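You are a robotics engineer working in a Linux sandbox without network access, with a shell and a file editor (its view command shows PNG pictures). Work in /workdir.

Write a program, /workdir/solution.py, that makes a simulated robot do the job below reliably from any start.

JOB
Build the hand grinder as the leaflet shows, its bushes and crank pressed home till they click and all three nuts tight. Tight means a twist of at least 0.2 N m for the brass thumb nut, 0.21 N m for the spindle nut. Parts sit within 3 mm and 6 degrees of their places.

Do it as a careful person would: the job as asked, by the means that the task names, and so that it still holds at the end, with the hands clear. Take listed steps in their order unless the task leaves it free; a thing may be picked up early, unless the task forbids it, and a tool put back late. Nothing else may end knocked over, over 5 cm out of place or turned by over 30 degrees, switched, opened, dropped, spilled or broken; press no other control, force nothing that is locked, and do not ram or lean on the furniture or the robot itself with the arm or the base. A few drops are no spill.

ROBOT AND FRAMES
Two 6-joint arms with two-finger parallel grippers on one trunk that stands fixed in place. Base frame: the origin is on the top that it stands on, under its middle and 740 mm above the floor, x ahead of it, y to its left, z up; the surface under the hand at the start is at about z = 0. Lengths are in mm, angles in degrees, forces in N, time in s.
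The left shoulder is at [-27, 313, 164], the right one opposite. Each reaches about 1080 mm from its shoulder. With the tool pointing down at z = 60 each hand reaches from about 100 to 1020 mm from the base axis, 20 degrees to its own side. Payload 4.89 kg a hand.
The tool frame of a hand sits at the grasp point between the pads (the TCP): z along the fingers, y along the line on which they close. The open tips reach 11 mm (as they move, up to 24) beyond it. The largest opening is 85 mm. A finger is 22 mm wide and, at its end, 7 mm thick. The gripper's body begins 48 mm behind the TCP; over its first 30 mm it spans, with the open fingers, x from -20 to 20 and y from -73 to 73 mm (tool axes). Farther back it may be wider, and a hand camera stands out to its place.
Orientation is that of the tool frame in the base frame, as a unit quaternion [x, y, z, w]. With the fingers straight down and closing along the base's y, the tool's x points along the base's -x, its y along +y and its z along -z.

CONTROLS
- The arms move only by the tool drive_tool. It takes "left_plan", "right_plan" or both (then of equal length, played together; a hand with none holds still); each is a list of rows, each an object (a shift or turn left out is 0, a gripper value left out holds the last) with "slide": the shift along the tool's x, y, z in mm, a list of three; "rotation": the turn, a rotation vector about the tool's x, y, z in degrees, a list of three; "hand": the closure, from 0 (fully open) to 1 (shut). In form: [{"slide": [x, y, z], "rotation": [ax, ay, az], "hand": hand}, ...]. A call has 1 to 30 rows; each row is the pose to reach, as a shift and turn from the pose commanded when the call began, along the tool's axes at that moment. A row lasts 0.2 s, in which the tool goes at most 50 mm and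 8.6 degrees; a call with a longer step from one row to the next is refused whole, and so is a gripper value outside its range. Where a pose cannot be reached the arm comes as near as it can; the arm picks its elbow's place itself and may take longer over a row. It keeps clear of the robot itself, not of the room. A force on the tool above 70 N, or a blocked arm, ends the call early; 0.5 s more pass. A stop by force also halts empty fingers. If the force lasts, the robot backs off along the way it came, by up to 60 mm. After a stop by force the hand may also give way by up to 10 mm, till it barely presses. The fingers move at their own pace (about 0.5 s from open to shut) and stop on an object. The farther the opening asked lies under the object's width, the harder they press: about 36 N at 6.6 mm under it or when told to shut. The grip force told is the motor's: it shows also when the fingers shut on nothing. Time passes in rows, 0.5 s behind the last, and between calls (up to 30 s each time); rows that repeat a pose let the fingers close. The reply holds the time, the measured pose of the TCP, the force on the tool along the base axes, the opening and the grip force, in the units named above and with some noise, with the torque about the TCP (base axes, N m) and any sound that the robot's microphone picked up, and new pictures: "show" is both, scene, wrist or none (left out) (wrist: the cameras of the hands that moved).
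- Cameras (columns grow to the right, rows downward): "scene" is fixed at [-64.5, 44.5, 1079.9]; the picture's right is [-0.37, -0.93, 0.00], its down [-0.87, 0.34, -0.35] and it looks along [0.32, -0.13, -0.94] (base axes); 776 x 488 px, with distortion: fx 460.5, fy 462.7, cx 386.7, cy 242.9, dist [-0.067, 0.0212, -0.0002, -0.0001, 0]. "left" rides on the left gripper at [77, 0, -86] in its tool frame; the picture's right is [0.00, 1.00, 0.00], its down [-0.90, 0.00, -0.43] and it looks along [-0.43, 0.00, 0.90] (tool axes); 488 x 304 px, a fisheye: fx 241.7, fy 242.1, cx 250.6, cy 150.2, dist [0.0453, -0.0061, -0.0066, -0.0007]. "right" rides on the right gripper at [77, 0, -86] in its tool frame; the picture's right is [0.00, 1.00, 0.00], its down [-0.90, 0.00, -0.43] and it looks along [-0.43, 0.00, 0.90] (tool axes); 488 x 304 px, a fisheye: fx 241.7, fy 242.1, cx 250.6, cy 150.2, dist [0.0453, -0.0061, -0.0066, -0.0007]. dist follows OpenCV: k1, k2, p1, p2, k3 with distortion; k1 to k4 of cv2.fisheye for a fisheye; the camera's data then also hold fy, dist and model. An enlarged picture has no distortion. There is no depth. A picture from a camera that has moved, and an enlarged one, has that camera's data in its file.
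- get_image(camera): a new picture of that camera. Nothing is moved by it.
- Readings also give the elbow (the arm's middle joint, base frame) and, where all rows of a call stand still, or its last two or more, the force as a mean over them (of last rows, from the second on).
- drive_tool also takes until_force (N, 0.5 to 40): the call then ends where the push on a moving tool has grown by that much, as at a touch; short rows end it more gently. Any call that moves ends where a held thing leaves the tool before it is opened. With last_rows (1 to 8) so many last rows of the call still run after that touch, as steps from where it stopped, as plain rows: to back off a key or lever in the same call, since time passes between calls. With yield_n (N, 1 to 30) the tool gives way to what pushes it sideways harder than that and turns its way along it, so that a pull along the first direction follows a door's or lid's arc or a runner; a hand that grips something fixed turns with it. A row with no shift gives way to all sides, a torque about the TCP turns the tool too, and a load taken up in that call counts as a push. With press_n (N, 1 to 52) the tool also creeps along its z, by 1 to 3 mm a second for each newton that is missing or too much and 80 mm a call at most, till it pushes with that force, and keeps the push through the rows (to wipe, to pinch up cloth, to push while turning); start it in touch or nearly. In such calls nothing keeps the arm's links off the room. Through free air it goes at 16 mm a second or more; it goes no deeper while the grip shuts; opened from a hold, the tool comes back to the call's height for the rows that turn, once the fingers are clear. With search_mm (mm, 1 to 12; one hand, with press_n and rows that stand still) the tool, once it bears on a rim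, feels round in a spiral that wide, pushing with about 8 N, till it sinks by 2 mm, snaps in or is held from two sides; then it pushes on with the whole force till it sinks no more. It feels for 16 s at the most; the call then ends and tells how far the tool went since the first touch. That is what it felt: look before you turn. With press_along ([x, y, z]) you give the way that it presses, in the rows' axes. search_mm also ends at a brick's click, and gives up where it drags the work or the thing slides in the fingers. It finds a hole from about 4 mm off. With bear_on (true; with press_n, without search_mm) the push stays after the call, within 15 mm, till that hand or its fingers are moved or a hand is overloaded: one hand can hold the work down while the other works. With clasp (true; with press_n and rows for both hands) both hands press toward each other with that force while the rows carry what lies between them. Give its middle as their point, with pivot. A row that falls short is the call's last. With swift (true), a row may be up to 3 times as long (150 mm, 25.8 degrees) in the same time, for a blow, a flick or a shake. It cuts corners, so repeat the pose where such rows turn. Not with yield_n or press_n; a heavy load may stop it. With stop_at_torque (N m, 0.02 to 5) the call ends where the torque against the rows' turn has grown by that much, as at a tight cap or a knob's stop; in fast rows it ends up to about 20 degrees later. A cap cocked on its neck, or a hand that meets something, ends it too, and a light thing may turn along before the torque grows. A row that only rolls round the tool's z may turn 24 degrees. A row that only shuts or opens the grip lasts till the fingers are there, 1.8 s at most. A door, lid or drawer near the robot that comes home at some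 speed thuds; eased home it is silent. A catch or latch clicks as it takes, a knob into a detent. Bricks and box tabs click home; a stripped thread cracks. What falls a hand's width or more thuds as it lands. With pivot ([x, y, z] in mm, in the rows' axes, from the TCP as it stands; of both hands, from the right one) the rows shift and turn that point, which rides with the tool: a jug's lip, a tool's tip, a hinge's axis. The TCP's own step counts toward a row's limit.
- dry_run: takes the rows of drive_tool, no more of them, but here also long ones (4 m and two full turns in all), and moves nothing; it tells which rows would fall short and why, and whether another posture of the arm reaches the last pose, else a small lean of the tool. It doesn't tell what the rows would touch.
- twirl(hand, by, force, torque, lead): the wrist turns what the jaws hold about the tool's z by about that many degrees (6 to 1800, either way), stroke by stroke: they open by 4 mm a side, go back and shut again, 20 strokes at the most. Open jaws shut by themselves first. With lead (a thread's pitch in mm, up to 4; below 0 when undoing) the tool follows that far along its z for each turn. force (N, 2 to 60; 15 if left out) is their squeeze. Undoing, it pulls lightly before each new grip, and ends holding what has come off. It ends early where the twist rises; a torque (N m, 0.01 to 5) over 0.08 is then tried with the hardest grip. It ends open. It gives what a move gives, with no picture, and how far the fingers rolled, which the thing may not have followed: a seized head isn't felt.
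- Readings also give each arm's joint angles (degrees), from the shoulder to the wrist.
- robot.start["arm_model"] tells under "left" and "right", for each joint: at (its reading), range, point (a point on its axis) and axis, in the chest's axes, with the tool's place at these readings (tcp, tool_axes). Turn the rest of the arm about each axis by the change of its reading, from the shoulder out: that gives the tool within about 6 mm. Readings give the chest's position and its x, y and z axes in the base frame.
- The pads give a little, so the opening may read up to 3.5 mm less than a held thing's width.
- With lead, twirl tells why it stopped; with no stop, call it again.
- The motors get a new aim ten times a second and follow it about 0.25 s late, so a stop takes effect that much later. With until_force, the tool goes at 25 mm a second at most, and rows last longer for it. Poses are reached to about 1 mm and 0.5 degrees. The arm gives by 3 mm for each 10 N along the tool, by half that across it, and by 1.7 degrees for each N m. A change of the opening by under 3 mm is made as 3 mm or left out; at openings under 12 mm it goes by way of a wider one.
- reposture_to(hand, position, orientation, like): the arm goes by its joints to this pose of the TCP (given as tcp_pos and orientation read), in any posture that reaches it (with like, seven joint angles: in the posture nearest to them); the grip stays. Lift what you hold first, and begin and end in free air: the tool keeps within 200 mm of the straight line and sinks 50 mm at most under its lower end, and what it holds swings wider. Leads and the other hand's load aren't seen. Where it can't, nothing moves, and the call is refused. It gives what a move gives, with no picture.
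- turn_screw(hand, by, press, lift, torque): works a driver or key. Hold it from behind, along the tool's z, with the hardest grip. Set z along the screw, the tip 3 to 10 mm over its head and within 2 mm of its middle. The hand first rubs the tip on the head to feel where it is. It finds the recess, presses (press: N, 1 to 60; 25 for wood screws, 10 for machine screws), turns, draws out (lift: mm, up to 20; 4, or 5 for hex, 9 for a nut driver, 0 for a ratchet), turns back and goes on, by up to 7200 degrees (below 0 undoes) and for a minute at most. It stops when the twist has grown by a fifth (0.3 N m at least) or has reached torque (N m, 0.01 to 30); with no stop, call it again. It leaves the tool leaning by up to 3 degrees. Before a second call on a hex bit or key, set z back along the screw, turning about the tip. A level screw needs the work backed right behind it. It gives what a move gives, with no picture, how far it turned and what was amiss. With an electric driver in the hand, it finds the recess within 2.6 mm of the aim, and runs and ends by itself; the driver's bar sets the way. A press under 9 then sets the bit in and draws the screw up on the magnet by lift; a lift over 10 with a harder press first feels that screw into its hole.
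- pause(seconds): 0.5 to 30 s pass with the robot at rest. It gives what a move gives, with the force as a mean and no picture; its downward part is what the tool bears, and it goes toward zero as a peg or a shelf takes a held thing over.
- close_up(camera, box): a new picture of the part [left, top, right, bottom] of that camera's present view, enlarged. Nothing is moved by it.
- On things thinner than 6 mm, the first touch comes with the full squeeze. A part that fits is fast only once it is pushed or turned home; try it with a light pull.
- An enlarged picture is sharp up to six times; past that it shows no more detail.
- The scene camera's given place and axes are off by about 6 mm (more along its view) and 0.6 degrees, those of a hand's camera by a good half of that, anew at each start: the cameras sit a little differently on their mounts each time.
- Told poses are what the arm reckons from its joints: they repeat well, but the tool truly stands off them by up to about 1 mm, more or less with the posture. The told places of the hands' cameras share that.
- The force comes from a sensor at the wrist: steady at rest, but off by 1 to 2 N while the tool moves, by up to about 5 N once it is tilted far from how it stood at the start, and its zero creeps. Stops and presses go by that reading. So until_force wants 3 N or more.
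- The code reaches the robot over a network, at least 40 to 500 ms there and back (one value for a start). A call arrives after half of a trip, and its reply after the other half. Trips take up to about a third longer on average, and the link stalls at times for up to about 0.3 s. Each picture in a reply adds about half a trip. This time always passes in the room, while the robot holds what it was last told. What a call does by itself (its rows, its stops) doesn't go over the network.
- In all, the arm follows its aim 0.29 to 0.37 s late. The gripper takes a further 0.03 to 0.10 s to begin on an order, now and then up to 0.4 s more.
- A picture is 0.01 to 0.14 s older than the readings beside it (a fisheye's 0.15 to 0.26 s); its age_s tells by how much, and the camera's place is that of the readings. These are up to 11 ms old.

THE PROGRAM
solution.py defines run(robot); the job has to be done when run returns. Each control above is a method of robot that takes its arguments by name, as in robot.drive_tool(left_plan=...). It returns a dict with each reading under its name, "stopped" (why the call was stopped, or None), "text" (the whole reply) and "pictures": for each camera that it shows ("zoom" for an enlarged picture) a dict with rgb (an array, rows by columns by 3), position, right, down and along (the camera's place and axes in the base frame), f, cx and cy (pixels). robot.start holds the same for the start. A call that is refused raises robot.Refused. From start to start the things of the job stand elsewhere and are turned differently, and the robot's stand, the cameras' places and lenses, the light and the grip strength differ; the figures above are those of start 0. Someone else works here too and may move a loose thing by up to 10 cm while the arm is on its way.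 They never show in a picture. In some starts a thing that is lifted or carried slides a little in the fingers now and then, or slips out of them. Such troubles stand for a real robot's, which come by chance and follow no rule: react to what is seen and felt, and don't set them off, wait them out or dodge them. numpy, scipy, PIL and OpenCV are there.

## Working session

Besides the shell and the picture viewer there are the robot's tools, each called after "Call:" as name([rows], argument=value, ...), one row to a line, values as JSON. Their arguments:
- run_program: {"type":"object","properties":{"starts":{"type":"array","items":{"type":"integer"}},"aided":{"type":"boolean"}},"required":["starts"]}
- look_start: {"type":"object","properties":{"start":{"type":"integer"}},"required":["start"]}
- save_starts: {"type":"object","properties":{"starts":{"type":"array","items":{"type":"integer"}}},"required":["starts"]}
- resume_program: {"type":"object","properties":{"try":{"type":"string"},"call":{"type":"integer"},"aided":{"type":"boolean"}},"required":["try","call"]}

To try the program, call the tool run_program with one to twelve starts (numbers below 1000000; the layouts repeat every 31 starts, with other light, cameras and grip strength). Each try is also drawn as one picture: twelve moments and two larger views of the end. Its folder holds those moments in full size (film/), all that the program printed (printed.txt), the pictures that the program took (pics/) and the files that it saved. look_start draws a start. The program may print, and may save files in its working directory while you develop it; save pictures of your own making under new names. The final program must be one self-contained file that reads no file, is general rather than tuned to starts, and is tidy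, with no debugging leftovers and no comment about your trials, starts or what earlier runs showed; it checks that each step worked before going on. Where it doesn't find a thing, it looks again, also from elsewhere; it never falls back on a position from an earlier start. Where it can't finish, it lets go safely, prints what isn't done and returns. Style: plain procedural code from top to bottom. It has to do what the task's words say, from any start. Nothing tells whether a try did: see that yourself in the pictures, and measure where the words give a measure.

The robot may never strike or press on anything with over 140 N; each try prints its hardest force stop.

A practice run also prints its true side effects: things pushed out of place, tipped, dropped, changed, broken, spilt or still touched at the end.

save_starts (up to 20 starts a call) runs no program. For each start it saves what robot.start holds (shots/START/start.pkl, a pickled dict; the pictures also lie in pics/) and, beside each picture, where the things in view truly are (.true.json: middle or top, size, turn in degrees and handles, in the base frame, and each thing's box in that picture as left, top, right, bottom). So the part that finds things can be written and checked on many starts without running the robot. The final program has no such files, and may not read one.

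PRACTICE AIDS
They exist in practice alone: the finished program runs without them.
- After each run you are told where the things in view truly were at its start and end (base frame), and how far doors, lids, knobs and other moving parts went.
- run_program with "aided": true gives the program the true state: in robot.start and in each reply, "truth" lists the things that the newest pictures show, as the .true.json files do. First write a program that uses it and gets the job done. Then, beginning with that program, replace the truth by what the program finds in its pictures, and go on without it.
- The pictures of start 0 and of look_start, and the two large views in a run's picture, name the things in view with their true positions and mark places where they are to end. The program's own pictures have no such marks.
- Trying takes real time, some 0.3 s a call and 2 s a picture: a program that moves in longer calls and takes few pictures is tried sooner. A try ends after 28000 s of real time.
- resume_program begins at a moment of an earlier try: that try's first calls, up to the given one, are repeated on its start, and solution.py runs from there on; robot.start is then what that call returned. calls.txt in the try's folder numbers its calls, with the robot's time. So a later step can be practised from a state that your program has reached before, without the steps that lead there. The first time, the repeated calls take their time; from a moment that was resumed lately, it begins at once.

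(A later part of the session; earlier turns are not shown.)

```bash
cd /workdir; cat src/52_find.py src/54_room.py
```

```text
# ------------------------------------------------------------------ telling things by colour and outline
# Hues are log ratios of red to green and of green to blue, taken against those of the bench.

HUES = {"wood": (0, 0), "brown": (0.17, 0.03), "grey": (-0.13, -0.21), "green": (-0.55, 0.02), "orange": (0.27, 0.33),
        "yellow": (0.03, 0.55), "pink": (0.2, -0.24), "red": (0.7, -0.1), "blue": (-0.5, -0.6)}
LABELS = ["hidden", "shade", *HUES, "dark", "pale"]
PASSES_FOR = {
    "grey": {"grey": 1, "dark": 1, "pale": 1, "shade": 0}, "dark": {"dark": 1, "grey": 0.7, "shade": 0.2},
    "pale": {"pale": 1, "grey": 0.9}, "green": {"green": 1, "dark": 0}, "orange": {"orange": 1, "brown": 0.1, "red": 0.3, "yellow": 0.1},
    "yellow": {"yellow": 1, "orange": 0.2, "wood": -0.6}, "pink": {"pink": 1, "red": 0.3, "pale": 0.3, "brown": 0},
    "red": {"red": 1, "orange": 0.3, "pink": 0.3, "brown": 0}, "wood": {"wood": 0.4, "brown": 0.5, "orange": 0.4},
}
WORTH = {colour: np.float32([{"hidden": 0, "wood": -1, "brown": -1, **passes}.get(label, -0.4) for label in LABELS])
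         for colour, passes in PASSES_FOR.items()}
MAIN_COLOUR = {"bed": "green", "bridge": "green", "stone": "pink", "crank": "red", "drive gear": "yellow",
               "thumb nut": "yellow", "bush": "orange"}
# The ways a part can rest: its tilt, and its turn about its own axis before that.
RESTS = {
    "bed": [(0, 0)], "bush": [(0, 0), (76, 0), (180, 0)], "pinion": [(0, 0), (98, 0)],
    "double gear": [(0, 0), (32, 0), (90, 0), (125, 0)], "drive gear": [(0, 0), (47, 0), (90, 0), (120, 0)],
    "pillar": [(0, 0), (90, 0)], "bridge": [(0, 0), (90, 90)], "flange": [(0, 0), (90, 0)],
    "thumb nut": [(0, 0), (90, 0), (180, 0)], "stone": [(0, 0), (90, 0)], "spindle nut": [(0, 0), (90, 0), (180, 0)],
    "tool rest": [(0, 0), (80, 0), (84, 90), (180, 0)],
    "crank": [(0, 0), (23, 0), (90, 87), (90, -87), (141, 180)],
}
ROUND = ("bush", "pinion", "double gear", "drive gear", "pillar", "flange", "thumb nut", "stone", "spindle nut")
RACK_TOP = 22.0


@lru_cache(maxsize=None)
def corners(half_x, half_y, corner, low, high):
    angles = (np.arange(16) + 0.5) * np.pi / 8
    out = np.c_[np.cos(angles), np.sin(angles)]
    ring = np.sign(out) * (half_x - corner, half_y - corner) + 1.01 * corner * out
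    return np.vstack([at_height(ring, low), at_height(ring, high)])


def patches(view, shape, pose):
    """The colour and the outline in the picture of each prism of a shape, the farthest first."""
    local = inverse(view["pose"]) @ pose
    height = inverse(local)[2, 3]
    found = []
    for prism in sorted(solids(shape), key=lambda prism: -abs(prism["low"] + prism["high"] - 2 * height)):
        points = apply(local, corners(*prism["half"], prism["corner"], prism["low"], prism["high"]) + (*prism["at"], 0))
        if points[:, 2].max() > 5:
            pixels = points[:, :2] / np.maximum(points[:, 2:], 5) * view["f"] + view["centre"]
            found.append((prism["colour"], cv2.convexHull(pixels.astype(np.float32))[:, 0]))
    return found


def fill(image, polygon, value, rim=0):
    polygon = np.rint(polygon * 8).astype(np.int32)
    cv2.fillConvexPoly(image, polygon, value, cv2.LINE_8, 3)
    if rim:
        cv2.polylines(image, [polygon], True, value, 2 * rim, cv2.LINE_8, 3)
    return image


def own_body(view):
    """Where the robot itself is in a view."""
    mask = np.zeros(view["rgb"].shape[:2], np.uint8)
    for shape, pose in view["blockers"]:
        for _, polygon in patches(view, shape, pose):
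            fill(mask, polygon, 1, int(view["f"] / 40))
    for *middle, radius in view["balls"]:
        if apply(inverse(view["pose"]), middle)[2] > radius + 15:
            rim = middle + (radius + 15) * BALL
            fill(mask, cv2.convexHull(project(view, rim).astype(np.float32))[:, 0], 1)
    return mask > 0


def read_colours(view):
    """Gives each pixel of a view a label, and tells how much redder than the bench it is."""
    light = np.log(view["smooth"] + 6)
    tone = np.dstack([-np.diff(light, axis=2), light.mean(2)])
    robot, small = own_body(view), tone[2::4, 2::4]
    rows, columns = np.mgrid[2:tone.shape[0]:4, 2:tone.shape[1]:4]
    ahead = on_level(view, np.c_[columns.ravel(), rows.ravel()], 0)[:, 0].reshape(rows.shape)
    bench = (ahead > -60) & (ahead < 680) & (small[..., 2] > 3.8) & ~robot[2::4, 2::4]
    woods = ARMS[view["hand"]]["woods"]
    woods += [np.median(small[bench], axis=0)] if bench.sum() > 500 else []
    wood = usual = np.float32(np.median(woods or [(0.16, 0.25, 4.9)], axis=0))
    for blur in (0, 0, 0, 18, 14):
        like = bench[..., None] * np.exp(-((small - wood)[..., :2] ** 2).sum(2, keepdims=True) / 0.07 ** 2)
        wood = whole = ((small * like).sum((0, 1)) + 20 * usual) / (like.sum() + 20)
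        if blur:
            wood = ((cv2.GaussianBlur(small * like, (0, 0), blur) + 0.02 * whole)
                    / (cv2.GaussianBlur(like, (0, 0), blur)[..., None] + 0.02))
    view["redness"] = (tone - whole) @ np.float32([1, 0.4, 0])
    tone -= cv2.resize(wood, tone.shape[1::-1])
    hues = np.float32(list(HUES.values()))
    label = (2 + (tone[..., :2] @ hues.T - (hues ** 2).sum(1) / 2).argmax(2)).astype(np.uint8)
    grey, plain, light = label == LABELS.index("grey"), label <= LABELS.index("brown"), tone[..., 2]
    label[plain & (light < -0.7)] = LABELS.index("shade")
    label[grey & (light < -0.45) | plain & (light < -1.1)] = LABELS.index("dark")
    label[grey & (light > 0.15) | plain & (light > 0.45)] = LABELS.index("pale")
    label[(tone[..., 0] < -0.11) & (tone[..., 1] > 0) & (light > 0.08) & plain] = LABELS.index("yellow")
    view["label"] = label * ~robot
    return view


def explain(views, things, least=0.0):
    """Strikes from the views' labels what these things account for with at least this worth."""
    for view in views:
        for thing in things:
            far = size(bulk(thing)[0] - view["pose"][:3, 3])
            for colour, polygon in patches(view, thing["shape"], thing["pose"]):
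                if (polygon.max(0) > 0).all() and (polygon.min(0) < view["left"].shape[::-1]).all():
                    mask = fill(np.zeros_like(view["left"]), polygon, 1, int(view["slack"] * view["f"] / far) + 2) > 0
                    if colour in WORTH:
                        mask &= WORTH[colour][view["left"]] >= least
                    view["left"][mask] = 0


def unexplained(views, things, least=0.0):
    """Starts each view's labels afresh, without those of these things."""
    for view in views:
        view["left"] = view["label"].copy()
    explain(views, things, least)


def likeness(view, shape, pose, shifts, cell):
    """For each shift of a shape, the area that the view bears out less what it denies; and the shape's area there."""
    middle = apply(pose, [*shape[0]["at"], shape[0]["high"]])
    depth = apply(inverse(view["pose"]), middle)[2]
    pixels = project(view, middle + np.vstack([np.zeros(3), np.eye(3)]))
    if depth < 40 or np.abs(pixels[0] - np.array(view["left"].shape[::-1]) / 2).max() > 0.6 * max(view["left"].shape):
        return np.zeros(len(shifts)), 1.0
    parts = patches(view, shape, pose)
    spread = np.vstack([polygon for _, polygon in parts])
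    cell *= max(1, np.ptp(spread, axis=0).max() * depth / view["f"] / 110)
    scale = depth / view["f"] / cell
    moves = shifts @ (pixels[1:] - pixels[0]) * scale
    slack = round(view["slack"] / cell)
    margin, low = int(np.abs(moves).max()) + slack + 2, np.floor(spread.min(0) * scale) - 4
    extent = (np.ceil(spread.max(0) * scale) + 5 - low).astype(int)
    colours = list(dict.fromkeys(colour for colour, _ in parts))
    drawn = np.zeros(extent[::-1], np.uint8)
    for colour, polygon in parts:
        middle = polygon.mean(0)
        inward = 0.5 / np.maximum(np.hypot(*(polygon - middle).T)[:, None], 1e-6)
        fill(drawn, polygon * scale - (polygon - middle) * inward - low, 1 + colours.index(colour))
    rim = (cv2.dilate(drawn, np.ones((7, 7))) > 0) & (cv2.dilate(drawn, np.ones((3, 3))) == 0)
    label = cv2.warpAffine(view["left"], np.c_[np.eye(2) * scale, margin - low], tuple(extent + 2 * margin),
                           flags=cv2.INTER_NEAREST)
    worth = [WORTH[colour] for colour in colours]
    layers = zip(worth + [-np.float32(np.max(worth, axis=0) > 0.6)], [drawn == 1 + k for k in range(len(worth))] + [rim])
    scores = sum(cv2.matchTemplate(values[label], np.float32(mask), cv2.TM_CCORR) for values, mask in layers)
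    scores = 0.85 * cv2.dilate(scores, np.ones((2 * slack + 1,) * 2)) + 0.15 * scores
    return sample(scores, (moves + margin)[None])[0] * cell ** 2, np.count_nonzero(drawn) * cell ** 2


@lru_cache(maxsize=None)
def shift_grid(reach, heights, step):
    steps = np.arange(-int(reach / step), int(reach / step) + 1) * step
    return np.array([(x, y, z) for z in heights for x in steps for y in steps if np.hypot(x, y) <= reach])


def compare(views, name, pose, reach, heights=(0,), cell=1.2):
    """A guess at a part, shifted to where it agrees best with the views, and how sure the best two views make it."""
    shifts = shift_grid(round(reach), heights, cell)
    scores, areas = zip(*[likeness(view, SHAPES[name], pose, shifts, cell) for view in views])
    best = sum(scores).argmax()
    shares = sorted(score[best] / area for score, area in zip(scores, areas) if score.any())
    return {"name": name, "pose": frame(shifts[best]) @ pose, "score": sum(scores)[best],
            "sure": np.mean(shares[-2:] or 0) + min(shares + [0]) / 2}


def turned_to_fit(views, guess, axes, angles, heights=(0,)):
    """Turns a guess about its middle for as long as it gets better."""
    guess = compare(views, guess["name"], guess["pose"], 4, heights)
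    for angle in angles:
        middle = apply(guess["pose"], part_skin(guess["name"]).mean(0))
        for axis in axes:
            turns = [frame(middle, side * angle * np.array(axis)) @ frame(-middle) for side in (-1, 1)]
            guess = max([guess] + [compare(views, guess["name"], turn @ guess["pose"], 4, heights) for turn in turns],
                        key=lambda guess: guess["score"])
    return guess


def resting(name, tilt, spin):
    """The pose of a part that rests on the bench in this way, with its middle over the origin."""
    pose = frame(turn=(0, tilt, 0)) @ frame(turn=(0, 0, spin))
    points = apply(pose, part_skin(name))
    return frame(-np.r_[points[:, :2].mean(0), points[:, 2].min()]) @ pose


@lru_cache(maxsize=None)
def resting_poses(name):
    """All the poses in which a part may rest over the origin, and the height of its middle in each."""
    poses = []
    for tilt, spin in RESTS[name]:
        for yaw in range(0, 360, 360 if name in ROUND and tilt % 180 == 0 else 20):
            poses.append(frame(turn=(0, 0, yaw)) @ resting(name, tilt, spin))
    return [(pose, apply(pose, part_skin(name))[:, 2].mean()) for pose in poses]


@lru_cache(maxsize=None)
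def blob_areas(name):
    """The least and the greatest area that a part's blob may have."""
    areas = [cv2.contourArea(cv2.convexHull(np.float32(part_skin(name)[:, axes]))) for axes in ([0, 1], [0, 2], [1, 2])]
    return 0.3 * min(areas), 1.7 * max(areas)


def blobs(views, colour):
    """The patches of a colour in the views, as area, view and middle, the largest first."""
    found = []
    for view in views:
        mask = cv2.morphologyEx(np.uint8(WORTH[colour][view["left"]] > 0.6), cv2.MORPH_CLOSE, np.ones((5, 5)))
        _, _, stats, middles = cv2.connectedComponentsWithStats(mask)
        pixel = apply(inverse(view["pose"]), on_level(view, middles, 20))[:, 2] / view["f"]
        found += [(area, view, middle) for area, middle in list(zip(stats[:, 4] * pixel ** 2, middles))[1:] if area > 100]
    return sorted(found, key=lambda blob: -blob[0])


def floors(spot, *but):
    """The heights of the level faces that may bear a part at a spot."""
    return [0.0] + [thing["pose"][2, 3] + thing["shape"][0]["high"] for thing in standing(*but)
                    if thing["name"] in ("rack", "bed", "bridge", "stone", "flange") and thing["pose"][2, 2] > 0.99
                    and flat_distance(thing["shape"][0], apply(inverse(thing["pose"]), spot)[:2]) < 20]


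def levels(spot, *but):
    """The heights at which a part may rest or lean at a spot."""
    return tuple(range(0, int(min(1.5 * max(floors(spot, *but)), 30)) + 1, 2))


def underside(name, pose):
    return apply(pose, part_skin(name))[:, 2].min()


def grounded(name, pose):
    return raised(pose, -underside(name, pose))


def merit(guess):
    """A guess's score, with a preference for upright parts."""
    return guess["score"] - 0.08 * abs(guess["score"]) * (guess["pose"][2, 2] < 0.99)


def recognise(views, area, view, middle, names):
    """The part, and its pose, that best accounts for a blob."""
    heights = levels(on_level(view, middle, 20)[0])
    guesses = [compare([view], name, frame(on_level(view, middle, height + heights[-1] / 2)[0] * (1, 1, 0)) @ pose,
                       area ** 0.5 / 4 + 3 + heights[-1] / 4 + 35 * (name == "bed"), heights[::5], 2.4)
               for name in names for pose, height in resting_poses(name)]
    guesses.sort(key=lambda guess: -guess["score"])
    if guesses[0]["sure"] < 0.25:
        return guesses[0]
    upright = [[guess for guess in guesses if guess["name"] == name and guess["pose"][2, 2] > 0.99][:2] for name in names]
    guesses = [compare(views, guess["name"], grounded(guess["name"], guess["pose"]), 14 + heights[-1] / 2, heights, 1.8)
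               for guess in sum(upright, guesses[:8])]
    guesses.sort(key=merit, reverse=True)
    return max((turned_to_fit(views, guess, [UP], (10, 5, 2)) for guess in guesses[:3 if guesses[0]["sure"] > 0.2 else 1]),
               key=merit)


def find_parts(views, names, within):
    """The parts of these names that the views' labels still show, at places for which within is true."""
    found = []
    for colour in dict.fromkeys([*MAIN_COLOUR.values(), "grey"]):
        kinds = [name for name in names if MAIN_COLOUR.get(name, "grey") == colour]
        for area, view, middle in blobs(views, colour) if kinds else ():
            fitting = [name for name in kinds if blob_areas(name)[0] < area < blob_areas(name)[1]]
            around = cv2.getRectSubPix(WORTH[colour][view["left"]], (9 + int(area ** 0.5 / 2),) * 2, tuple(middle))
            if fitting and (around > 0.6).sum() > 12 and within(on_level(view, middle, 20)[0]):
                guess = recognise(views, area, view, middle, fitting)
                thing = {**new_thing(guess["name"], guess["pose"]), "sure": guess["sure"]}
                if guess["sure"] > 0.4 and within(bulk(thing)[0]):
                    found.append(thing)
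                    explain(views, [thing])
    return found


# ------------------------------------------------------------------ the bench and what else stands on it

CELL = 4.0
BENCH = np.stack(np.meshgrid(np.arange(-120, 840, CELL), np.arange(-1400, 1400, CELL), [0], indexing="ij"), -1)[:, :, 0]
LEAF = [bar(143, 214, -30, 3, "paper")]
RACK = [bar(124, 35, 0, RACK_TOP, "wood"), bar(105, 5, RACK_TOP, 36, "wood")]


def seen_at(view, image, points):
    """What an image of a view holds at a grid of points; 0 outside it."""
    local = apply(inverse(view["pose"]), points)
    pixels = np.float32(local[..., :2] / np.maximum(local[..., 2:], 0.1) * view["f"] + view["centre"])
    return cv2.remap(image, pixels[..., 0], pixels[..., 1], cv2.INTER_NEAREST)


def votes(views, points):
    """For each of a grid of points, how many views see wood there and how many something else."""
    labels = np.array([seen_at(view, view["left"], points) for view in views])
    other = (labels > LABELS.index("brown")).sum(0)
    return (labels > 0).sum(0) - other, other


def best_rectangle(evidence, half, yaws):
    """The place on the bench where a rectangle stands out most from its surroundings, and by how much."""
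    steps = np.arange(-65, 66) * CELL
    grid, best = np.stack(np.meshgrid(steps, steps, [0], indexing="ij"), -1)[:, :, 0], (-np.inf, None)
    for yaw in yaws:
        outside = flat_distance(bar(*half, 0, 0, "wood"), apply(frame(turn=(0, 0, -yaw)), grid)[..., :2])
        inside, rim = (outside < 0) & (outside > -40), (outside > 2) & (outside < 20)
        scores = cv2.filter2D(np.float32(evidence), -1, inside / inside.sum() - rim / rim.sum(),
                              borderType=cv2.BORDER_CONSTANT)
        if scores.max() > best[0]:
            best = scores.max(), frame(BENCH.reshape(-1, 3)[scores.argmax()], (0, 0, yaw))
    return best


def find_wall(views):
    """How far ahead the bench ends at the wall: the sharpest change of colour that runs all along it."""
    strip = BENCH[BENCH[:, 0, 0] > 640]
    change, count = 0, 50
    for view in views:
        light = np.log(seen_at(view, view["smooth"], strip) + 20)
        seen = seen_at(view, view["label"], strip) > 0
        seen = seen[2:] & seen[:-2]
        change += (np.minimum(np.linalg.norm(light[2:] - light[:-2], axis=2), 0.4) * seen).sum(1)
        count += seen.sum(1)
    peaks, sizes = find_peaks(change / count, prominence=0.01)
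    return strip[1 + peaks[sizes["prominences"].argmax()], 0, 0] if len(peaks) else 690.0


def find_leaflet(views, middle):
    """The two leaves of the leaflet, or else a block over all the bench where it may stand."""
    wood, other = votes(views, BENCH)
    behind = (np.abs(BENCH[..., 1] - middle) < 550) & (BENCH[..., 0] > 400)
    covered = np.where(other > 2 * wood, 1, -np.sign(wood)) * behind
    score, pose = best_rectangle(covered, (97, 210), np.arange(-30, 30.1, 1.5))
    if score < 0.6:
        return [new_thing("unknown", frame((680, middle, 0)), [bar(100, 400, 0, 275, "paper")])]
    return [new_thing("leaflet", pose @ frame((48 * side, 0, 132), (0, 70 * side, 0)), LEAF) for side in (-1, 1)]


def find_racks(views, middle):
    """The two wooden blocks, which are redder than the bench."""
    top = BENCH + (0, 0, RACK_TOP)
    labels = np.array([seen_at(view, view["label"], top) for view in views])
    plain = (labels > 0) & (labels <= LABELS.index("brown"))
    redness = sum(seen_at(view, view["redness"], top) * seen for view, seen in zip(views, plain))
    redness = np.clip(redness / ((labels > 0).sum(0) + 0.5), -0.01, 0.12)
    redness *= (np.abs(BENCH[..., 1] - middle) < 720) * (np.abs(BENCH[..., 0] - 350) < 310)
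    racks = []
    for _ in range(2):
        yaw = heading(best_rectangle(redness, (120, 33), range(0, 180, 6))[1][:2, 0])
        score, pose = best_rectangle(redness, (120, 33), yaw + np.arange(-4, 4.1))
        racks += [new_thing("rack", pose, RACK)] * bool(score > 0.02)
        redness[flat_distance(RACK[0], apply(inverse(pose), BENCH)[..., :2]) < 15] = 0
    return racks


def find_clutter(views, within):
    """Boxes round whatever the views show on the bench that isn't accounted for."""
    grid = BENCH[::2, ::2]
    heights, filled = np.zeros(grid.shape[:2]), within(grid)
    for z in range(4, 280, 12):
        wood, other = votes(views, grid + (0, 0, z))
        filled = filled & (other > 3 * wood) & (other > (z > 100))
        filled = cv2.morphologyEx(np.uint8(filled), cv2.MORPH_OPEN, np.ones((2, 2) if z > 4 else (3, 3))) > 0
        heights[filled] = z + 10
    count, labels = cv2.connectedComponents(np.uint8(heights > 0))
    boxes = []
    for patch in (labels == k for k in range(1, count)):
        middle, sides, yaw = cv2.minAreaRect(np.float32(grid[patch][:, :2] - CELL))
        box = bar(*np.divide(sides, 2) + 2 * CELL, 0, np.percentile(heights[patch], 85), "paper", corner=min(sides) / 4)
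        boxes.append(new_thing("clutter", frame((*middle, 0), (0, 0, yaw)), [box]))
    return boxes
```

```bash
cd /workdir; cat src/56_watch.py src/60_grasp.py
```

```text
# ------------------------------------------------------------------ keeping track of the bench

SPREAD = 680.0  # the parts of the job lie no farther than this to either side of the bed


def forget(thing):
    THINGS[:] = [other for other in THINGS if other is not thing]


def forget_doubles(part):
    """Forgets the boxes of clutter that are nothing but this part."""
    points = apply(part["pose"], part_skin(part["name"]))
    for box in named("clutter"):
        if cdist(points[:, :2], bulk(box)[0][None, :2]).min() < 10:
            forget(box)


def known(*but):
    """The things whose looks are known, without these."""
    return [thing for thing in standing(*but) if thing["name"] in (*SHAPES, "leaflet")]


def is_calibrated(hand):
    return ARMS[hand]["slack"] < 2


def open_bench(points, spread=SPREAD):
    """Which points lie over the open bench, within this spread of the bed."""
    flat = np.reshape(points, (-1, 3)) * (1, 1, 0)
    free = (flat[:, 0] > -40) & (distance(MAST["shape"], flat + 10 * UP) > 15)
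    for hand in SIDE:
        free &= np.linalg.norm(flat - foot(hand), axis=1) > 75
    for wall in named("wall"):
        free &= flat[:, 0] < wall["pose"][0, 3] - 12
    for bed in named("bed"):
        free &= np.abs(flat[:, 1] - bed["pose"][1, 3]) < spread
    for leaf in named("leaflet"):
        for z in range(0, 270, 30):
            free &= distance(leaf["shape"], apply(inverse(leaf["pose"]), flat + z * UP)) > 8
    return free.reshape(np.shape(points)[:-1])


def bench_points(middle, radius, step):
    points = shift_grid(radius, (10,), step) + (*middle[:2], 0)
    return points[open_bench(points)]


def would_see(hand, tool, other, points, far):
    """Which points a hand's camera would see from a pose."""
    camera, balls = tool @ CAMERA_MOUNT, body(hand, tool, other)
    x, y, z = apply(inverse(camera), points).T
    seen = (np.abs(x) < 0.7 * z) & (y > -0.7 * z) & (y < 0.08 * z) & (x ** 2 + y ** 2 + z ** 2 < (1.35 * far) ** 2)
    rays, middles = points[seen] - camera[:3, 3], balls[:, :3] - camera[:3, 3]
    lengths = np.linalg.norm(rays, axis=1)
    ahead = middles @ rays.T / lengths
    aside = (middles ** 2).sum(1)[:, None] - ahead ** 2 + (ahead - np.clip(ahead, 0, lengths)) ** 2
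    seen[seen] = (aside > (balls[:, 3:] + 15) ** 2).all(0)
    return seen


def shows(view, points, far=np.inf):
    """Which points a view shows from no more than about this far."""
    near = np.linalg.norm(points - view["pose"][:3, 3], axis=1) < 1.4 * far
    return near & (seen_at(view, view["label"], points[None])[0] > 0)


def watch(robot, points, far, views=(), least=1, fixed=None, blockers=()):
    """More views, till each point is shown from two sides or no view adds so many points at least.

    With fixed, only that hand looks, and its arm doesn't swing. The views have to see past the blockers.
    """
    views, tries = list(views), np.full(len(points), 3)
    near, hands = cdist(points, points) < far / 3, [fixed] if fixed else list(SIDE)
    swing = posture(hands[0], ARMS[hands[0]]["aim"])[0]
    while True:
        shown = [(view["pose"][:3, 3], unblocked(points, shows(view, points, far), view["pose"][:3, 3], blockers))
                 for view in views]
        owed = sum((seen for _, seen in shown), np.zeros(len(points))) < 2
        wanted = owed & (tries > 0)
        counts = wanted * near[:, wanted].sum(1)
        if not (counts >= least).any():
            return views
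        away = cdist(points, [ARMS[hand]["aim"][:3, 3] for hand in hands]).min(1)
        group = near[(counts * (counts >= least) / (away + far)).argmax()] & wanted
        spot, tries = points[group].mean(0), tries - group
        for hand in sorted(hands, key=lambda hand: size(spot - foot(hand)) + 300 * (not is_calibrated(hand))):
            other = ARMS[OTHER[hand]]["aim"] if fixed else parking(OTHER[hand], [spot])[0]
            options = []
            for more, yaw, slant in product((1, 1.2), range(0, 360, 30), (-30, -15, 15, 30, 45)):
                tool = viewpoint(spot, far * more, yaw, slant, 14)
                if fixed:
                    tool = tool_of(hand, np.r_[swing, posture(hand, tool)[1:]])
                gained, camera = owed & would_see(hand, tool, other, points, far), (tool @ CAMERA_MOUNT)[:3, 3]
                for eye, seen in shown:
                    gained &= ~seen | (size(eye - camera) > 0.55 * far * more)
                if gained[group].mean() > 0.5 and unblocked(points, gained, camera, blockers).sum() >= least:
                    cost = effort(hand, tool) + 30 * more + max(90 - lowest(tool, 60), 0)
                    options.append((gained.sum() / cost, tool))
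            options.sort(key=lambda option: -option[0])
            if options and not fixed:
                make_way(robot, hand, [spot])
            if go_to_one(robot, hand, [tool for _, tool in options]):
                middle = points.mean(0)
                radius = np.linalg.norm(points - middle, axis=1).max() + 30
                views.append(read_colours(look(robot, hand, middle if radius < 0.6 * far else None, radius)))
                break
        else:
            tries[group] = 0


def take_stock(views, middle, radius, wanted=()):
    """Brings the list of things up to what the views show round a spot; gives the parts that are new.

    What is doubtful is first taken for one of the wanted parts.
    """
    def within(points):
        return np.linalg.norm((points - middle)[..., :2], axis=-1) < radius

    unexplained(views, [])
    for thing in standing():
        centre = bulk(thing)[0]
        if thing["name"] in SEATS and within(centre) and any(shows(view, centre[None]) for view in views):
            doubtful = wanted and (thing["sure"] < 0.6 or thing["name"] not in dict(TO_DO))
            if doubtful or compare(views, thing["name"], thing["pose"], 4)["sure"] < 0.3:
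                forget(thing)
    unexplained(views, known(), 0.1)
    parts = find_parts(views, wanted, lambda at: within(at) and open_bench(at))
    explain(views, known())
    parts += find_parts(views, list(dict(TO_DO)), lambda at: within(at) and open_bench(at))
    for box in named("clutter"):
        wood, other = votes(views, (box["pose"][:3, 3] + 5 * UP)[None, None])
        if wood > 1 + other or any(size((bulk(box)[0] - bulk(part)[0])[:2]) < 20 for part in parts):
            forget(box)
    explain(views, named("clutter"))
    THINGS.extend(parts + find_clutter(views, lambda at: within(at) & open_bench(at, 1200)))
    return parts


def restock(robot, middle, radius, wanted=()):
    """Looks at the bench round a spot again; gives the parts that are new."""
    far, bed = min(220 + radius / 2, 380), named("bed")[0]
    points = bench_points(middle, radius, far / 10)
    points[distance(bed["shape"], apply(inverse(bed["pose"]), points)) < 0, 2] += 14
    points = points[distance(bed["shape"], apply(inverse(bed["pose"]), points)) > 5]
    views = watch(robot, points, far, least=2, blockers=[(bed["shape"], bed["pose"])])
    return take_stock(views, middle, radius + 20, wanted) if views else []


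def find_bed(views):
    """The bed as the views show it, or None."""
    unexplained(views, named("leaflet"))
    beds = [thing for thing in find_parts(views, ["bed", "bridge"], lambda at: 0 < at[0] < 650) if thing["name"] == "bed"]
    return max(beds, key=lambda bed: bed["sure"], default=None)


def wall_at(x):
    return new_thing("wall", frame((x, 0, 0)), [bar(100, 2000, 0, 1500, "paper", 58)])


def near_a_foot(spot):
    return open_bench(spot) and min(size((spot - foot(hand))[:2]) for hand in SIDE) < 350


def look_at_feet(robot):
    """Finds what stands near the feet of the arms before these swing; gives the views."""
    THINGS.extend([new_thing("unknown", frame(), [bar(300, 2000, 0, 275, "paper", 630)]), wall_at(690)])
    views = [read_colours(look(robot, hand)) for hand in SIDE]
    for hand in SIDE:
        views = watch(robot, bench_points(foot(hand), 240, 40), 460, views, 3, fixed=hand)
    unexplained(views, [])
    for thing, hand in product(find_parts(views, ["bed", "bridge"], near_a_foot), SIDE):
        views = watch(robot, bench_points(bulk(thing)[0], 140, 40), 460, views, 3, fixed=hand)
    unexplained(views, [])
    THINGS.extend(find_parts(views, list(SHAPES), near_a_foot))
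    return views


def survey(robot, views=()):
    """Looks the whole bench over, calibrates the cameras on the bed and finds anew all that stands there."""
    for thing in standing(*named("unknown"), *named("wall"), *named("leaflet")):
        thing["name"] = "glimpse"
    for radius in (600, 1100):
        views = watch(robot, bench_points((250, 0), radius, 50), 460, views, 8)
        bed = find_bed(views)
        if bed and bed["sure"] > 0.6:
            break
    if not bed:
        raise Trouble("the bed isn't found")
    THINGS.append(bed)
    middle = bed["pose"][:3, 3]
    views = watch(robot, bench_points(middle, 900, 50), 460, views, 4)
    unexplained(views, [])
    beyond = [bar(half, 1000, 0, high, "paper", 1060 - half, middle[1] + side * (SPREAD + 1020))
              for half, high in ((300, 275), (450, 90)) for side in (-1, 1)]
    THINGS[:] = [bed, new_thing("unknown", frame(), beyond), wall_at(find_wall(views)),
                 *find_leaflet(views, middle[1]), *named("glimpse")]
    for hand in sorted(SIDE, key=lambda hand: size(middle - foot(hand))):
        if size(middle - foot(hand)) < 850 and not is_calibrated(hand):
            make_way(robot, hand, [middle])
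            calibrate(robot, hand, bed)
    for view in views:
        view.update(pose=view["tool"] @ ARMS[view["hand"]]["mount"], slack=ARMS[view["hand"]]["slack"] + 0.5)
    THINGS[:] = standing(*named("glimpse")) + find_racks(views, middle[1])
    take_stock(views, middle, 1300)


def stands_out(view, part):
    """Whether little of a part's own colour lies round it, so that it isn't just a patch on a larger thing."""
    pixel = size(bulk(part)[0] - view["pose"][:3, 3]) / view["f"]
    inner, outer = np.zeros((2, *view["label"].shape), np.uint8)
    for _, polygon in patches(view, part["shape"], part["pose"]):
        fill(inner, polygon, 1, int(2 / pixel) + 1)
        fill(outer, polygon, 1, int(10 / pixel) + 2)
    ring = view["left"][outer > inner]
    return (WORTH[MAIN_COLOUR.get(part["name"], "grey")][ring] > 0.6).sum() < 0.3 * len(ring)


def settle(views, part, guess, faces, leaning, turn):
    """Draws a guess, turned a little, onto the edges; gives how well edges and outline agree, and the pose."""
    name, level = part["name"], abs(guess["pose"][2, 2]) > 0.999 and not leaning
    if not (level and name in ROUND):
        guess = turned_to_fit(views, guess, np.eye(3) if leaning else [UP], (10, 5, 2))
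    middle, low = apply(guess["pose"], part_skin(name).mean(0)), underside(name, guess["pose"])
    firm = [z for z in faces if not leaning and abs(low - z) < (2.5 if level else 6)]
    part["pose"] = frame(middle, turn * UP) @ frame(-middle) @ raised(guess["pose"], firm[0] - low if firm else 0)
    give = (4, 4, 0.1, 0.01, 0.01) if firm and level else (4, 4, 4, 4, 4) if leaning else (4, 4, 4, 1, 1)
    if not level:
        shafts, wheels = ([p for p in part["shape"] if bool(p["teeth"]) == toothed] for toothed in (False, True))
        for reach in (4, 2):
            others = neighbours(part) + [(wheels, part["pose"])]
            part["pose"] = fit(views, shafts, part["pose"], np.array([*give, 4]), others=others, reach=reach)
    agreed = measure(views, part, 2 * level, (*give, 0.01 if level and name in ROUND else 4))
    return agreed, compare(views, name, part["pose"], 2)["sure"], part["pose"]


def resting_guesses(views, part, middle, heights, faces):
    """The best guesses at a part that rests in one of its own ways near this middle."""
    name, guesses = part["name"], {}
    for pose, _ in resting_poses(name):
        guess = compare(views, name, frame(middle * (1, 1, 0)) @ pose, 20, heights, 1.8)
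        rest = tuple(np.round(pose[2, :3], 2))
        guesses[rest] = max(guesses.get(rest, guess), guess, key=merit)
    upright = grounded(name, guesses[0, 0, 1]["pose"])
    return [*sorted(guesses.values(), key=merit, reverse=True)[:2], compare(views, name, part["pose"], 6),
            *(compare(views, name, raised(upright, z), 14) for z in faces)]


def leaning_guesses(views, name, middle, heights):
    """The best guesses at a part that leans on something near this middle, in whatever way."""
    spins = (0,) if name in ROUND else range(0, 360, 90)
    guesses = [compare(views, name, frame(middle * (1, 1, 0), yaw * UP) @ resting(name, tilt, spin), 45, heights[::2], 2.4)
               for tilt, spin, yaw in product(range(14, 180, 14), spins, range(0, 360, 24))]
    guesses = [turned_to_fit(views, guess, np.eye(3), (8, 4), (-3, 0, 3))
               for guess in sorted(guesses, key=merit, reverse=True)[:8]]
    return sorted(guesses, key=merit, reverse=True)[:4]


def confirm(views, part):
    """Finds how a part lies in close views, by outline and then by edges; tells whether they bear it out."""
    middle, fits = apply(part["pose"], part_skin(part["name"]).mean(0)), []
    heights, faces = levels(middle, part), sorted({RACK_TOP, *floors(middle, part)})
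    unexplained(views, known(part), 0.1)
    for turn, guess, leaning in product((0, 6, -6), resting_guesses(views, part, middle, heights, faces), (False, True)):
        level = abs(guess["pose"][2, 2]) > 0.999
        if not (level and leaning or turn and (level or max(agreed for agreed, _, _ in fits) > 0.55)):
            fits.append(settle(views, part, guess, faces, leaning, turn))
            if fits[-1][0] > 0.75 and fits[-1][1] > 0.6:
                break
    if max(agreed for agreed, _, _ in fits) < 0.55 and neighbours(part):
        leaning = [settle(views, part, guess, faces, True, 0) for guess in leaning_guesses(views, part["name"], middle, heights)]
        fits += [fitted for fitted in leaning if min(fitted[:2]) > 0.5]
    agreed, part["sure"], part["pose"] = max(fits, key=lambda fitted: fitted[0] + fitted[1] / 2)
    unexplained(views, named("bed") + named("leaflet"))
    return agreed > 0.66 or agreed > 0.45 and part["sure"] > 0.35 and any(stands_out(view, part) for view in views)


def inspect(robot, part):
    """Looks closely at what is taken for a part; gives the part that really is there, or None."""
    middle, radius = bulk(part)
    points = apply(part["pose"], part_skin(part["name"]))
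    views = watch(robot, points[::len(points) // 16], 160 + radius, least=5, blockers=neighbours(part))
    if not views:
        part["name"] = "clutter"
        return None
    if confirm(views, part):
        return part
    forget(part)
    found = None
    for other in take_stock(views, middle, radius + 15):
        if confirm(views, other):
            found = other if other["name"] == part["name"] else found
        else:
            other["name"] = "clutter"
    if not any(size((bulk(thing)[0] - middle)[:2]) < 25 for thing in THINGS):
        restock(robot, middle, 130)
    return found


def fetch(robot, name):
    """A loose part of this name, closely measured: one that is surely seen, and the nearest to the bed."""
    middle = named("bed")[0]["pose"][:3, 3]
    for last in (False, False, True):
        for _ in range(5):
            parts = sorted(named(name), key=lambda part: size(bulk(part)[0] - middle) + 3000 * max(0.7 - part["sure"], 0))
            part = parts and inspect(robot, parts[0])
            if part:
                return part
        if not last:
            restock(robot, middle, 900, [name])
    raise Trouble(f"no {name} is found")


# ------------------------------------------------------------------ planning grips
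# A hold is a stretch of a part that the pads may close on, at a place along the part's x. Its floor is
# how low the fingers may come, and its turns are those that the hand may have about it.

ANY = tuple(range(0, 360, 15))


def hold(floor, low, high, width, cost=0.0, x=0.0, turns=(0,)):
    return {"floor": floor, "low": low, "high": high, "width": width, "cost": cost, "x": x, "turns": turns}


HOLDS = {
    "bush": [hold(14.8, 14.4, 22, 22.6), hold(1.2, 0, 7, 15.2, 30)],
    "pinion": [hold(63, 62, 110, 8), hold(31, 29.5, 49.6, 20, 5)],
    "double gear": [hold(50, 49.6, 66.5, 14), hold(29, 28, 42, 30, 40)],
    "drive gear": [hold(51, 49.6, 77, 14)],
    "pillar": [hold(30, 0, 56, 18), hold(18, 0, 56, 18, 5)],
    "bridge": [hold(1.2, 0, 9.8, 32, turns=(0, 180))],
    "flange": [hold(1.2, 0.5, 7.5, 34)],
    "thumb nut": [hold(4, 3.4, 14, 26.6)],
    "stone": [hold(4, 0.5, 15.6, 56)],
    "tool rest": [hold(72, 75.2, 83.8, 40, turns=(90, 270)), hold(72, 75.2, 83.8, 24, 10, turns=(0, 180)),
                  hold(50, 0, 75, 9, 20, turns=(0, 180)), hold(50, 0, 75, 14, 20, turns=(90, 270))],
    "crank": [hold(6, 0, 20.8, 22, turns=(0, 180)), hold(34, 32, 50, 18, 20, 40, ANY)],
    "spindle nut": [hold(3.5, 3.4, 15, 30.6)],
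}
REVERSIBLE = ("pillar", "flange", "stone", "bridge")
PITCHES = (0, 12, 25, 38, 50, 62, 76, 90, 104, 118, 130, 142, 155, 168, 180)


def top_of(name):
    return max(prism["high"] for prism in SHAPES[name])


def upside_down(name):
    return frame((0, 0, top_of(name)), (180, 0, 0))


def grip_pose(floor, width, pitch, beyond=11.0):
    """The tool's pose on an upright axis, with the finger tips down to the floor and so far beyond the axis."""
    side = np.sign(pitch) * (11 * np.cos(np.radians(pitch)) - beyond)
    return (pointing_down((side, 0, floor + 11 * abs(np.sin(np.radians(pitch)))), 0, pitch)
            @ frame((0, 0, -tip_reach(width))))


def backed(tool, far):
    return tool @ frame((0, 0, -far))


@lru_cache(maxsize=None)
def grips(name, pitch):
    """The ways to hold a part with the tool at this angle to its axis: cost, pose, width and way of approach."""
    found, alone = [], [new_thing(name, np.eye(4))]
    for grip, beyond in product(HOLDS[name], (11,) if pitch % 180 == 0 else (17, 14, 11, 7.5, 5)):
        width, pose = grip["width"], grip_pose(grip["floor"], grip["width"], pitch, beyond)
        if abs(pitch) > 90:
            floor = top_of(name) - grip["high"] + 1.2
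            pose = upside_down(name) @ grip_pose(floor, width, np.sign(pitch) * 180 - pitch, beyond)
        axis = np.arange(grip["low"], grip["high"], 0.5)[:, None] * UP
        on_pad = [apply(inverse(pose), axis + (error, 0, 0)) - (0, 0, tip_reach(width) - 18.5) for error in (-1.5, 1.5)]
        touch = min(np.all(np.abs(points) < (10.5, 1, 18), axis=1).sum() / 2 for points in on_pad)
        for turn in grip["turns"] if touch >= 3 else ():
            tool, back = frame((grip["x"], 0, 0), (0, 0, turn)) @ pose, 0
            room = room_at(hand_points(tool, width + 2), 0, alone)
            while 0.4 < room < 20:
                back += 8
                room = room_at(hand_points(backed(tool, back), width + 12), 0, alone)
            found += [(grip["cost"] + 80 / touch, tool, width, back)] * bool(room >= 20)
    return sorted(found, key=lambda grip: grip[0])


def stance_cost(hand, tool, gap, things, other=None):
    """How bad a pose is for the hand; infinite where it has no room."""
    points = hand_points(tool, gap)
    room = room_at(points, 0, things) if points[:, 2].min() > 0.5 else 0
    free = arm_room(hand, tool, other) if room > 0.3 else -1
    return np.inf if free < 0 else 150 / (room + 2) + 150 / (free + 8) + abs(posture(hand, tool)[5]) / 40


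def ranked(hand, tools, gap, things, back, rise, other=None):
    """Costs and numbers of the poses that the hand can come to along its z and from above, the best first."""
    for cost, k in sorted((stance_cost(hand, tool, gap, things, other), k) for k, tool in enumerate(tools)):
        ways = [backed(tools[k], back / 2), backed(tools[k], back), raised(tools[k], rise / 2), raised(tools[k], rise)]
        if cost < np.inf and all(stance_cost(hand, tool, gap, things, other) < np.inf for tool in ways):
            yield cost, k


def tilt_of(pose):
    return float(np.degrees(np.arccos(np.clip(pose[2, 2], -1, 1))))


def untried(hand, tool, spoilt):
    return not any(hand == used and max(apart(tool, tried)) < 20 for used, tried in spoilt)


def plan_move(part, seats, rise, spoilt, fall=0.0):
    """The best hand and grip, of those not spoilt, to bring a part to one of the seats, or None.

    The part comes to the seat from rise above it, and may be let go with fall still to go.
    """
    name, things, best = part["name"], standing(part), {"cost": np.inf}
    spots = [part["pose"][:3, 3], seats[0][:3, 3]]
    others = {hand: parking(OTHER[hand], spots)[0] for hand in SIDE}
    poses = [part["pose"]]
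    if name in REVERSIBLE:
        poses = [pose for pose in (part["pose"], part["pose"] @ upside_down(name)) if pose[2, 2] > -0.2]
    options = []
    for pose, hand, pitch in product(poses, SIDE, sorted({*PITCHES, *np.negative(PITCHES[1:-1])})):
        leans = np.abs(abs(pitch) - np.array([tilt_of(pose), tilt_of(seats[0])]))
        cost = (leans / 2 + leans ** 2 / 100).sum() + size(spots[0] - foot(hand)) / 60
        cost += 40 * (not is_calibrated(hand)) + 20 * sum(hand == used for used, _ in spoilt)
        if leans.max() < 91 and max(size(spot - foot(hand)) for spot in spots) < 1100:
            options.append((cost, pose, hand, pitch))
    for bound, pose, hand, pitch in sorted(options, key=lambda option: option[0]):
        for cost, grip, width, back in grips(name, pitch):
            if bound + cost + 12 > best["cost"]:
                break
            turns = heading(pose[2, :2]) + np.array(ANY) if name in ROUND else (0,)
            tools = [tool for tool in (pose @ frame(turn=(0, 0, turn)) @ grip for turn in turns)
                     if abs(tool[2, 1]) < 0.2 and tool[2, 2] < 0.1 and untried(hand, tool, spoilt)]
            for taking, k in islice(ranked(hand, tools, width + 12, things, back, 50, others[hand]), 1):
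                ends = [raised(seat, fall) @ grip for seat in seats]
                cost += bound + taking + next(ranked(hand, ends, width + 7, things, back, rise, others[hand]), [np.inf])[0]
                if cost < best["cost"]:
                    held = inverse(pose) @ tools[k]
                    best = {"cost": cost, "hand": hand, "pose": pose, "grip": held, "width": width, "gap": width + 12,
                            "back": back, "lift": 24 * UP, "rise": rise, "ends": ends,
                            "seats": [seat @ grip @ inverse(held) for seat in seats]}
    return best if best["cost"] < np.inf else None


def free_places(part, rest):
    """Poses for a part that rests this way, on free spots of the bench near the bed and between the arms."""
    middle, things = named("bed")[0]["pose"][:3, 3], standing(part)
    radius = np.hypot(*apply(rest, part_skin(part["name"]))[:, :2].T).max()
    spots = [spot * (1, 1, 0) for spot in bench_points(middle, 420, 30)
             if spot[0] > 120 and min(size(spot - foot(hand)) for hand in SIDE) > 270]

    def cost(spot):
        room = room_at(spot[None] + np.array([[5], [60]]) * UP, radius + 15, things)
        return np.inf if room < 0 else size(spot - middle) / 2 + max(size(spot - foot(hand)) for hand in SIDE) / 3 - 4 * room

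    chosen = []
    for value, spot in sorted(((cost(spot), spot) for spot in spots), key=lambda pair: pair[0]):
        if value < np.inf and len(chosen) < 4 and all(size(spot - other) > 100 for other in chosen):
            chosen.append(spot)
    return [frame(spot, (0, 0, yaw)) @ rest for spot in chosen for yaw in range(0, 360, 30)]


def pinches(part):
    """All the ways to pinch a part as it lies, from above, as tool poses by their widths."""
    pose, found = part["pose"], {}
    points = apply(pose, skin(part["shape"], 2))
    across = [axis for axis in (*pose[:3, :3].T, np.cross(pose[:3, 2], UP)) if abs(axis[2]) < 0.3 * size(axis)]
    yaws = {round(heading(axis) + side) % 360 for axis in across for side in (-90, 90)}
    yaws = ANY if part["name"] in ROUND and abs(pose[2, 2]) > 0.96 else yaws
    spots = [(*prism["at"], z) for prism in solids(part["shape"])
             for z in np.linspace(prism["low"], prism["high"], 3 + 2 * int((prism["high"] - prism["low"]) / 16))[1:-1]]
    for spot, yaw, pitch, short in product(spots, yaws, (0, 25, -25, 45, -45, 62, -62), (15, 20)):
        tool = pointing_down(apply(pose, spot), yaw, pitch) @ frame((0, 0, -short))
        tool = raised(tool, max(points[:, 2].min() + 1.2 - lowest(tool, 20), 0))
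        x, y, z = apply(inverse(tool), points).T
        inner, outer = (y[(np.abs(x) < 11 + rim) & (np.abs(z - 5) < 18.5 + rim)] for rim in (-2, 1.5))
        if len(inner) and np.abs(outer).max() < min(inner.max(), -inner.min(), 33) + 1.5:
            found.setdefault(round(np.ptp(inner) + 1.5), []).append(tool)
    return found


def plan_drag(part, spoilt):
    """A plan that takes a part wherever the fingers get at it, and puts it down as it lies on a free spot."""
    middle, points, best = bulk(part)[0], apply(part["pose"], part_skin(part["name"])), {"cost": np.inf}
    places = free_places(part, grounded(part["name"], frame(-middle) @ part["pose"]))
    for (width, tools), hand in product(pinches(part).items(), SIDE) if places else ():
        other = parking(OTHER[hand], [middle, places[0][:3, 3]])[0]
        tools = [tool for tool in tools if untried(hand, tool, spoilt)]
        for cost, k in islice(ranked(hand, tools, width + 5, standing(), 50, 0, other), 12):
            grip, lift = inverse(part["pose"]) @ tools[k], -50 * tools[k][:3, 2]
            cost += size(tools[k][:2, 3] - middle[:2]) / 2 + size(middle - foot(hand)) / 60
            cost -= 10 * min(0, *(room_at(points + share * lift, 0, standing(part)) for share in (0.2, 0.4, 0.7)))
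            if cost < best["cost"] and any(ranked(hand, places @ grip, width + 7, standing(part), 50, 30, other)):
                best = {"cost": cost, "hand": hand, "pose": part["pose"], "grip": grip, "width": width, "gap": width + 5,
                        "back": 50, "lift": lift, "rise": 30, "ends": places @ grip, "seats": places}
    return best if best["cost"] < np.inf else None


def plan_relay(part, spoilt):
    """A plan that brings a part to a better place on the bench, and as near to upright as can be."""
    name = part["name"]
    for tilt, spin in RESTS[name]:
        places = tilt < tilt_of(part["pose"]) + 15 and free_places(part, resting(name, tilt, spin))
        plan = places and plan_move(part, places, 30, spoilt, 7 * (0 < tilt < 180))
        if plan:
            return plan
    return plan_drag(part, spoilt)
```

```bash
cd /workdir; awk 'length>120 {print FILENAME":"FNR": "$0}' src/*.py; cat dev/lib.py; cat dev/odd.py
```

```text
src/40_move.py:209:         way = lifted([start] + [tool for a, b in zip([start] + stops, stops + [goal]) for tool in sweep(hand, a, b, step)])
src/40_move.py:212:     return [tool for a, b in zip(poses, poses[1:]) if sum(apart(a, b)) > 0.01 for tool in line(a, b, step + 3)] or poses[-1:] or None
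src/40_move.py:274:     worker = np.vstack([links(OTHER[hand], posture(OTHER[hand], pointing_down((*spot[:2], 80), 0)))[10:] for spot in spots])
src/40_move.py:282:         return min((cdist(np.vstack([columns, worker[:, :3]]), balls[:, :3]) - balls[:, 3]).min(), 190) - effort(hand, tool) / 2
src/50_measure.py:44:         shift = (fit([view], shape, thing["pose"], np.array([0.7, 0.7, 0.7, 0, 0, 0]), others=others) - thing["pose"])[:3, 3]
src/50_measure.py:77:         pose, mount = frame((*x[6:8], 0)) @ thing["pose"] @ frame(turn=(0, 0, x[8])), CAMERA_MOUNT @ frame(x[:3], x[3:6])
src/52_find.py:11:     "pale": {"pale": 1, "grey": 0.9}, "green": {"green": 1, "dark": 0}, "orange": {"orange": 1, "brown": 0.1, "red": 0.3, "yellow": 0.1},
src/52_find.py:149:     layers = zip(worth + [-np.float32(np.max(worth, axis=0) > 0.6)], [drawn == 1 + k for k in range(len(worth))] + [rim])
src/52_find.py:214:         found += [(area, view, middle) for area, middle in list(zip(stats[:, 4] * pixel ** 2, middles))[1:] if area > 100]
src/52_find.py:252:     upright = [[guess for guess in guesses if guess["name"] == name and guess["pose"][2, 2] > 0.99][:2] for name in names]
src/52_find.py:256:     return max((turned_to_fit(views, guess, [UP], (10, 5, 2)) for guess in guesses[:3 if guesses[0]["sure"] > 0.2 else 1]),
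src/56_watch.py:154:     beds = [thing for thing in find_parts(views, ["bed", "bridge"], lambda at: 0 < at[0] < 650) if thing["name"] == "bed"]
src/56_watch.py:253:     guesses = [compare(views, name, frame(middle * (1, 1, 0), yaw * UP) @ resting(name, tilt, spin), 45, heights[::2], 2.4)
src/56_watch.py:265:     for turn, guess, leaning in product((0, 6, -6), resting_guesses(views, part, middle, heights, faces), (False, True)):
src/56_watch.py:272:         leaning = [settle(views, part, guess, faces, True, 0) for guess in leaning_guesses(views, part["name"], middle, heights)]
src/56_watch.py:306:             parts = sorted(named(name), key=lambda part: size(bulk(part)[0] - middle) + 3000 * max(0.7 - part["sure"], 0))
src/60_grasp.py:125:                 cost += bound + taking + next(ranked(hand, ends, width + 7, things, back, rise, others[hand]), [np.inf])[0]
src/60_grasp.py:143:         return np.inf if room < 0 else size(spot - middle) / 2 + max(size(spot - foot(hand)) for hand in SIDE) / 3 - 4 * room
src/60_grasp.py:183:                 best = {"cost": cost, "hand": hand, "pose": part["pose"], "grip": grip, "width": width, "gap": width + 5,
src/70_steps.py:75:     views, shape, others, fits = [*side_views, look(robot, hand, middle, radius + 15)], part["shape"], neighbours(part), []
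src/70_steps.py:117:     tools = [viewpoint(middle, far, yaw, slant, 14) for far, yaw, slant in product((240, 320), range(0, 360, 20), (65, 45))]
src/70_steps.py:310:             room = min(room_at(hand_points(backed(side, far), 68), 0, things) for far in (0, 20, 40, 70)) if free > 0 else 0
src/70_steps.py:530:     grips = [frame((46, -44, 0), (0, 0, turn)) @ grip_pose(38, 22, pitch) for turn in range(0, 360, 90) for pitch in (0, 25, -25)]
import glob,sys,pickle,time,os
_src=''.join(open(f).read() for f in sorted(glob.glob('/workdir/src/*.py')))
open('/workdir/tmp/main.py','w').write(_src)
exec(compile(_src,'/workdir/tmp/main.py','exec'))
np.set_printoptions(suppress=True,linewidth=200,precision=3)
def mkview(p,pose,tool=None,gap=85):
    rgb=p['rgb']
    log=cv2.GaussianBlur(rgb.astype(np.float32),(0,0),0.8)
    return {'rgb':rgb,'smooth':log,'pose':pose,'f':p['f'],'centre':np.array([p['cx'],p['cy']]),'faint':0.035,'blockers':[(hand_shape(gap),tool)] if tool is not None else [],'tool':tool}
def T_of(t,R):
    T=np.eye(4);T[:3,:3]=R;T[:3,3]=t;return T
def draw(view,items,scale=2,crop=None,gamma=0.7):
    im=cv2.resize((255*(view['rgb'][:,:,::-1]/255.)**gamma).astype(np.uint8),None,fx=scale,fy=scale,interpolation=cv2.INTER_CUBIC)
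    allp=[]
    for shape,pose,others in items:
        pts,tan=edges(view,shape,pose,others)
        if not len(pts): continue
        px,n=pixels_and_normals(view,apply(pose,pts),tan@pose[:3,:3].T)
        off,tr=nearest_edges(view,px,n,1.2); allp.append(px)
        for q,t in zip(px,tr):
            c=((q+.5)*scale-.5)
            cv2.circle(im,(int(c[0]*16),int(c[1]*16)),12,(0,255,255) if t>.4 else (255,0,255),-1,cv2.LINE_AA,4)
    if crop and allp:
        a=np.vstack(allp); c=((a.min(0)+a.max(0))/2*scale).astype(int); w=int((a.max(0)-a.min(0)).max()*scale/2)+20
        im=cv2.copyMakeBorder(im,w,w,w,w,0)[c[1]:c[1]+2*w,c[0]:c[0]+2*w]; im=cv2.resize(im,(crop,crop),interpolation=cv2.INTER_AREA)
    return im
def tile(ims,cols,name='/workdir/tmp/a.png'):
    H=max(i.shape[0] for i in ims);W=max(i.shape[1] for i in ims)
    ims=[cv2.copyMakeBorder(i,0,H-i.shape[0],0,W-i.shape[1],0) for i in ims]
    while len(ims)%cols: ims.append(ims[0]*0)
    cv2.imwrite(name,np.vstack([np.hstack(ims[i:i+cols]) for i in range(0,len(ims),cols)]))
"""Only the steps with something unusual."""
import sys,subprocess,re
for l in subprocess.run(['python','/workdir/dev/lg.py',*sys.argv[1:]],capture_output=True,text=True).stdout.split('\n'):
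    l=re.sub(r'\[#\d+ (survey|look_at_feet[^\]]*)\] ','',l); l=re.sub(r'(W-?[\d.]+ ){4,}(?=W)','W.. ',l); l=re.sub(r'(?<= )(\.\d\d ){3,}','... ',l); l=re.sub(r'\[#\d+ (hold_stone|wrench\(\w+)-> True *\] ','',l)
    if l.startswith('==') or re.search(r'CF|NOPLAN|FAIL|LEANT|STOP|\[#|dry|!\d|SIDE|hinf|CRACK|relay|rf([3-9]|\d\d)|/([4-9]|\d\d) |Trace',l): print(l[:430])
```

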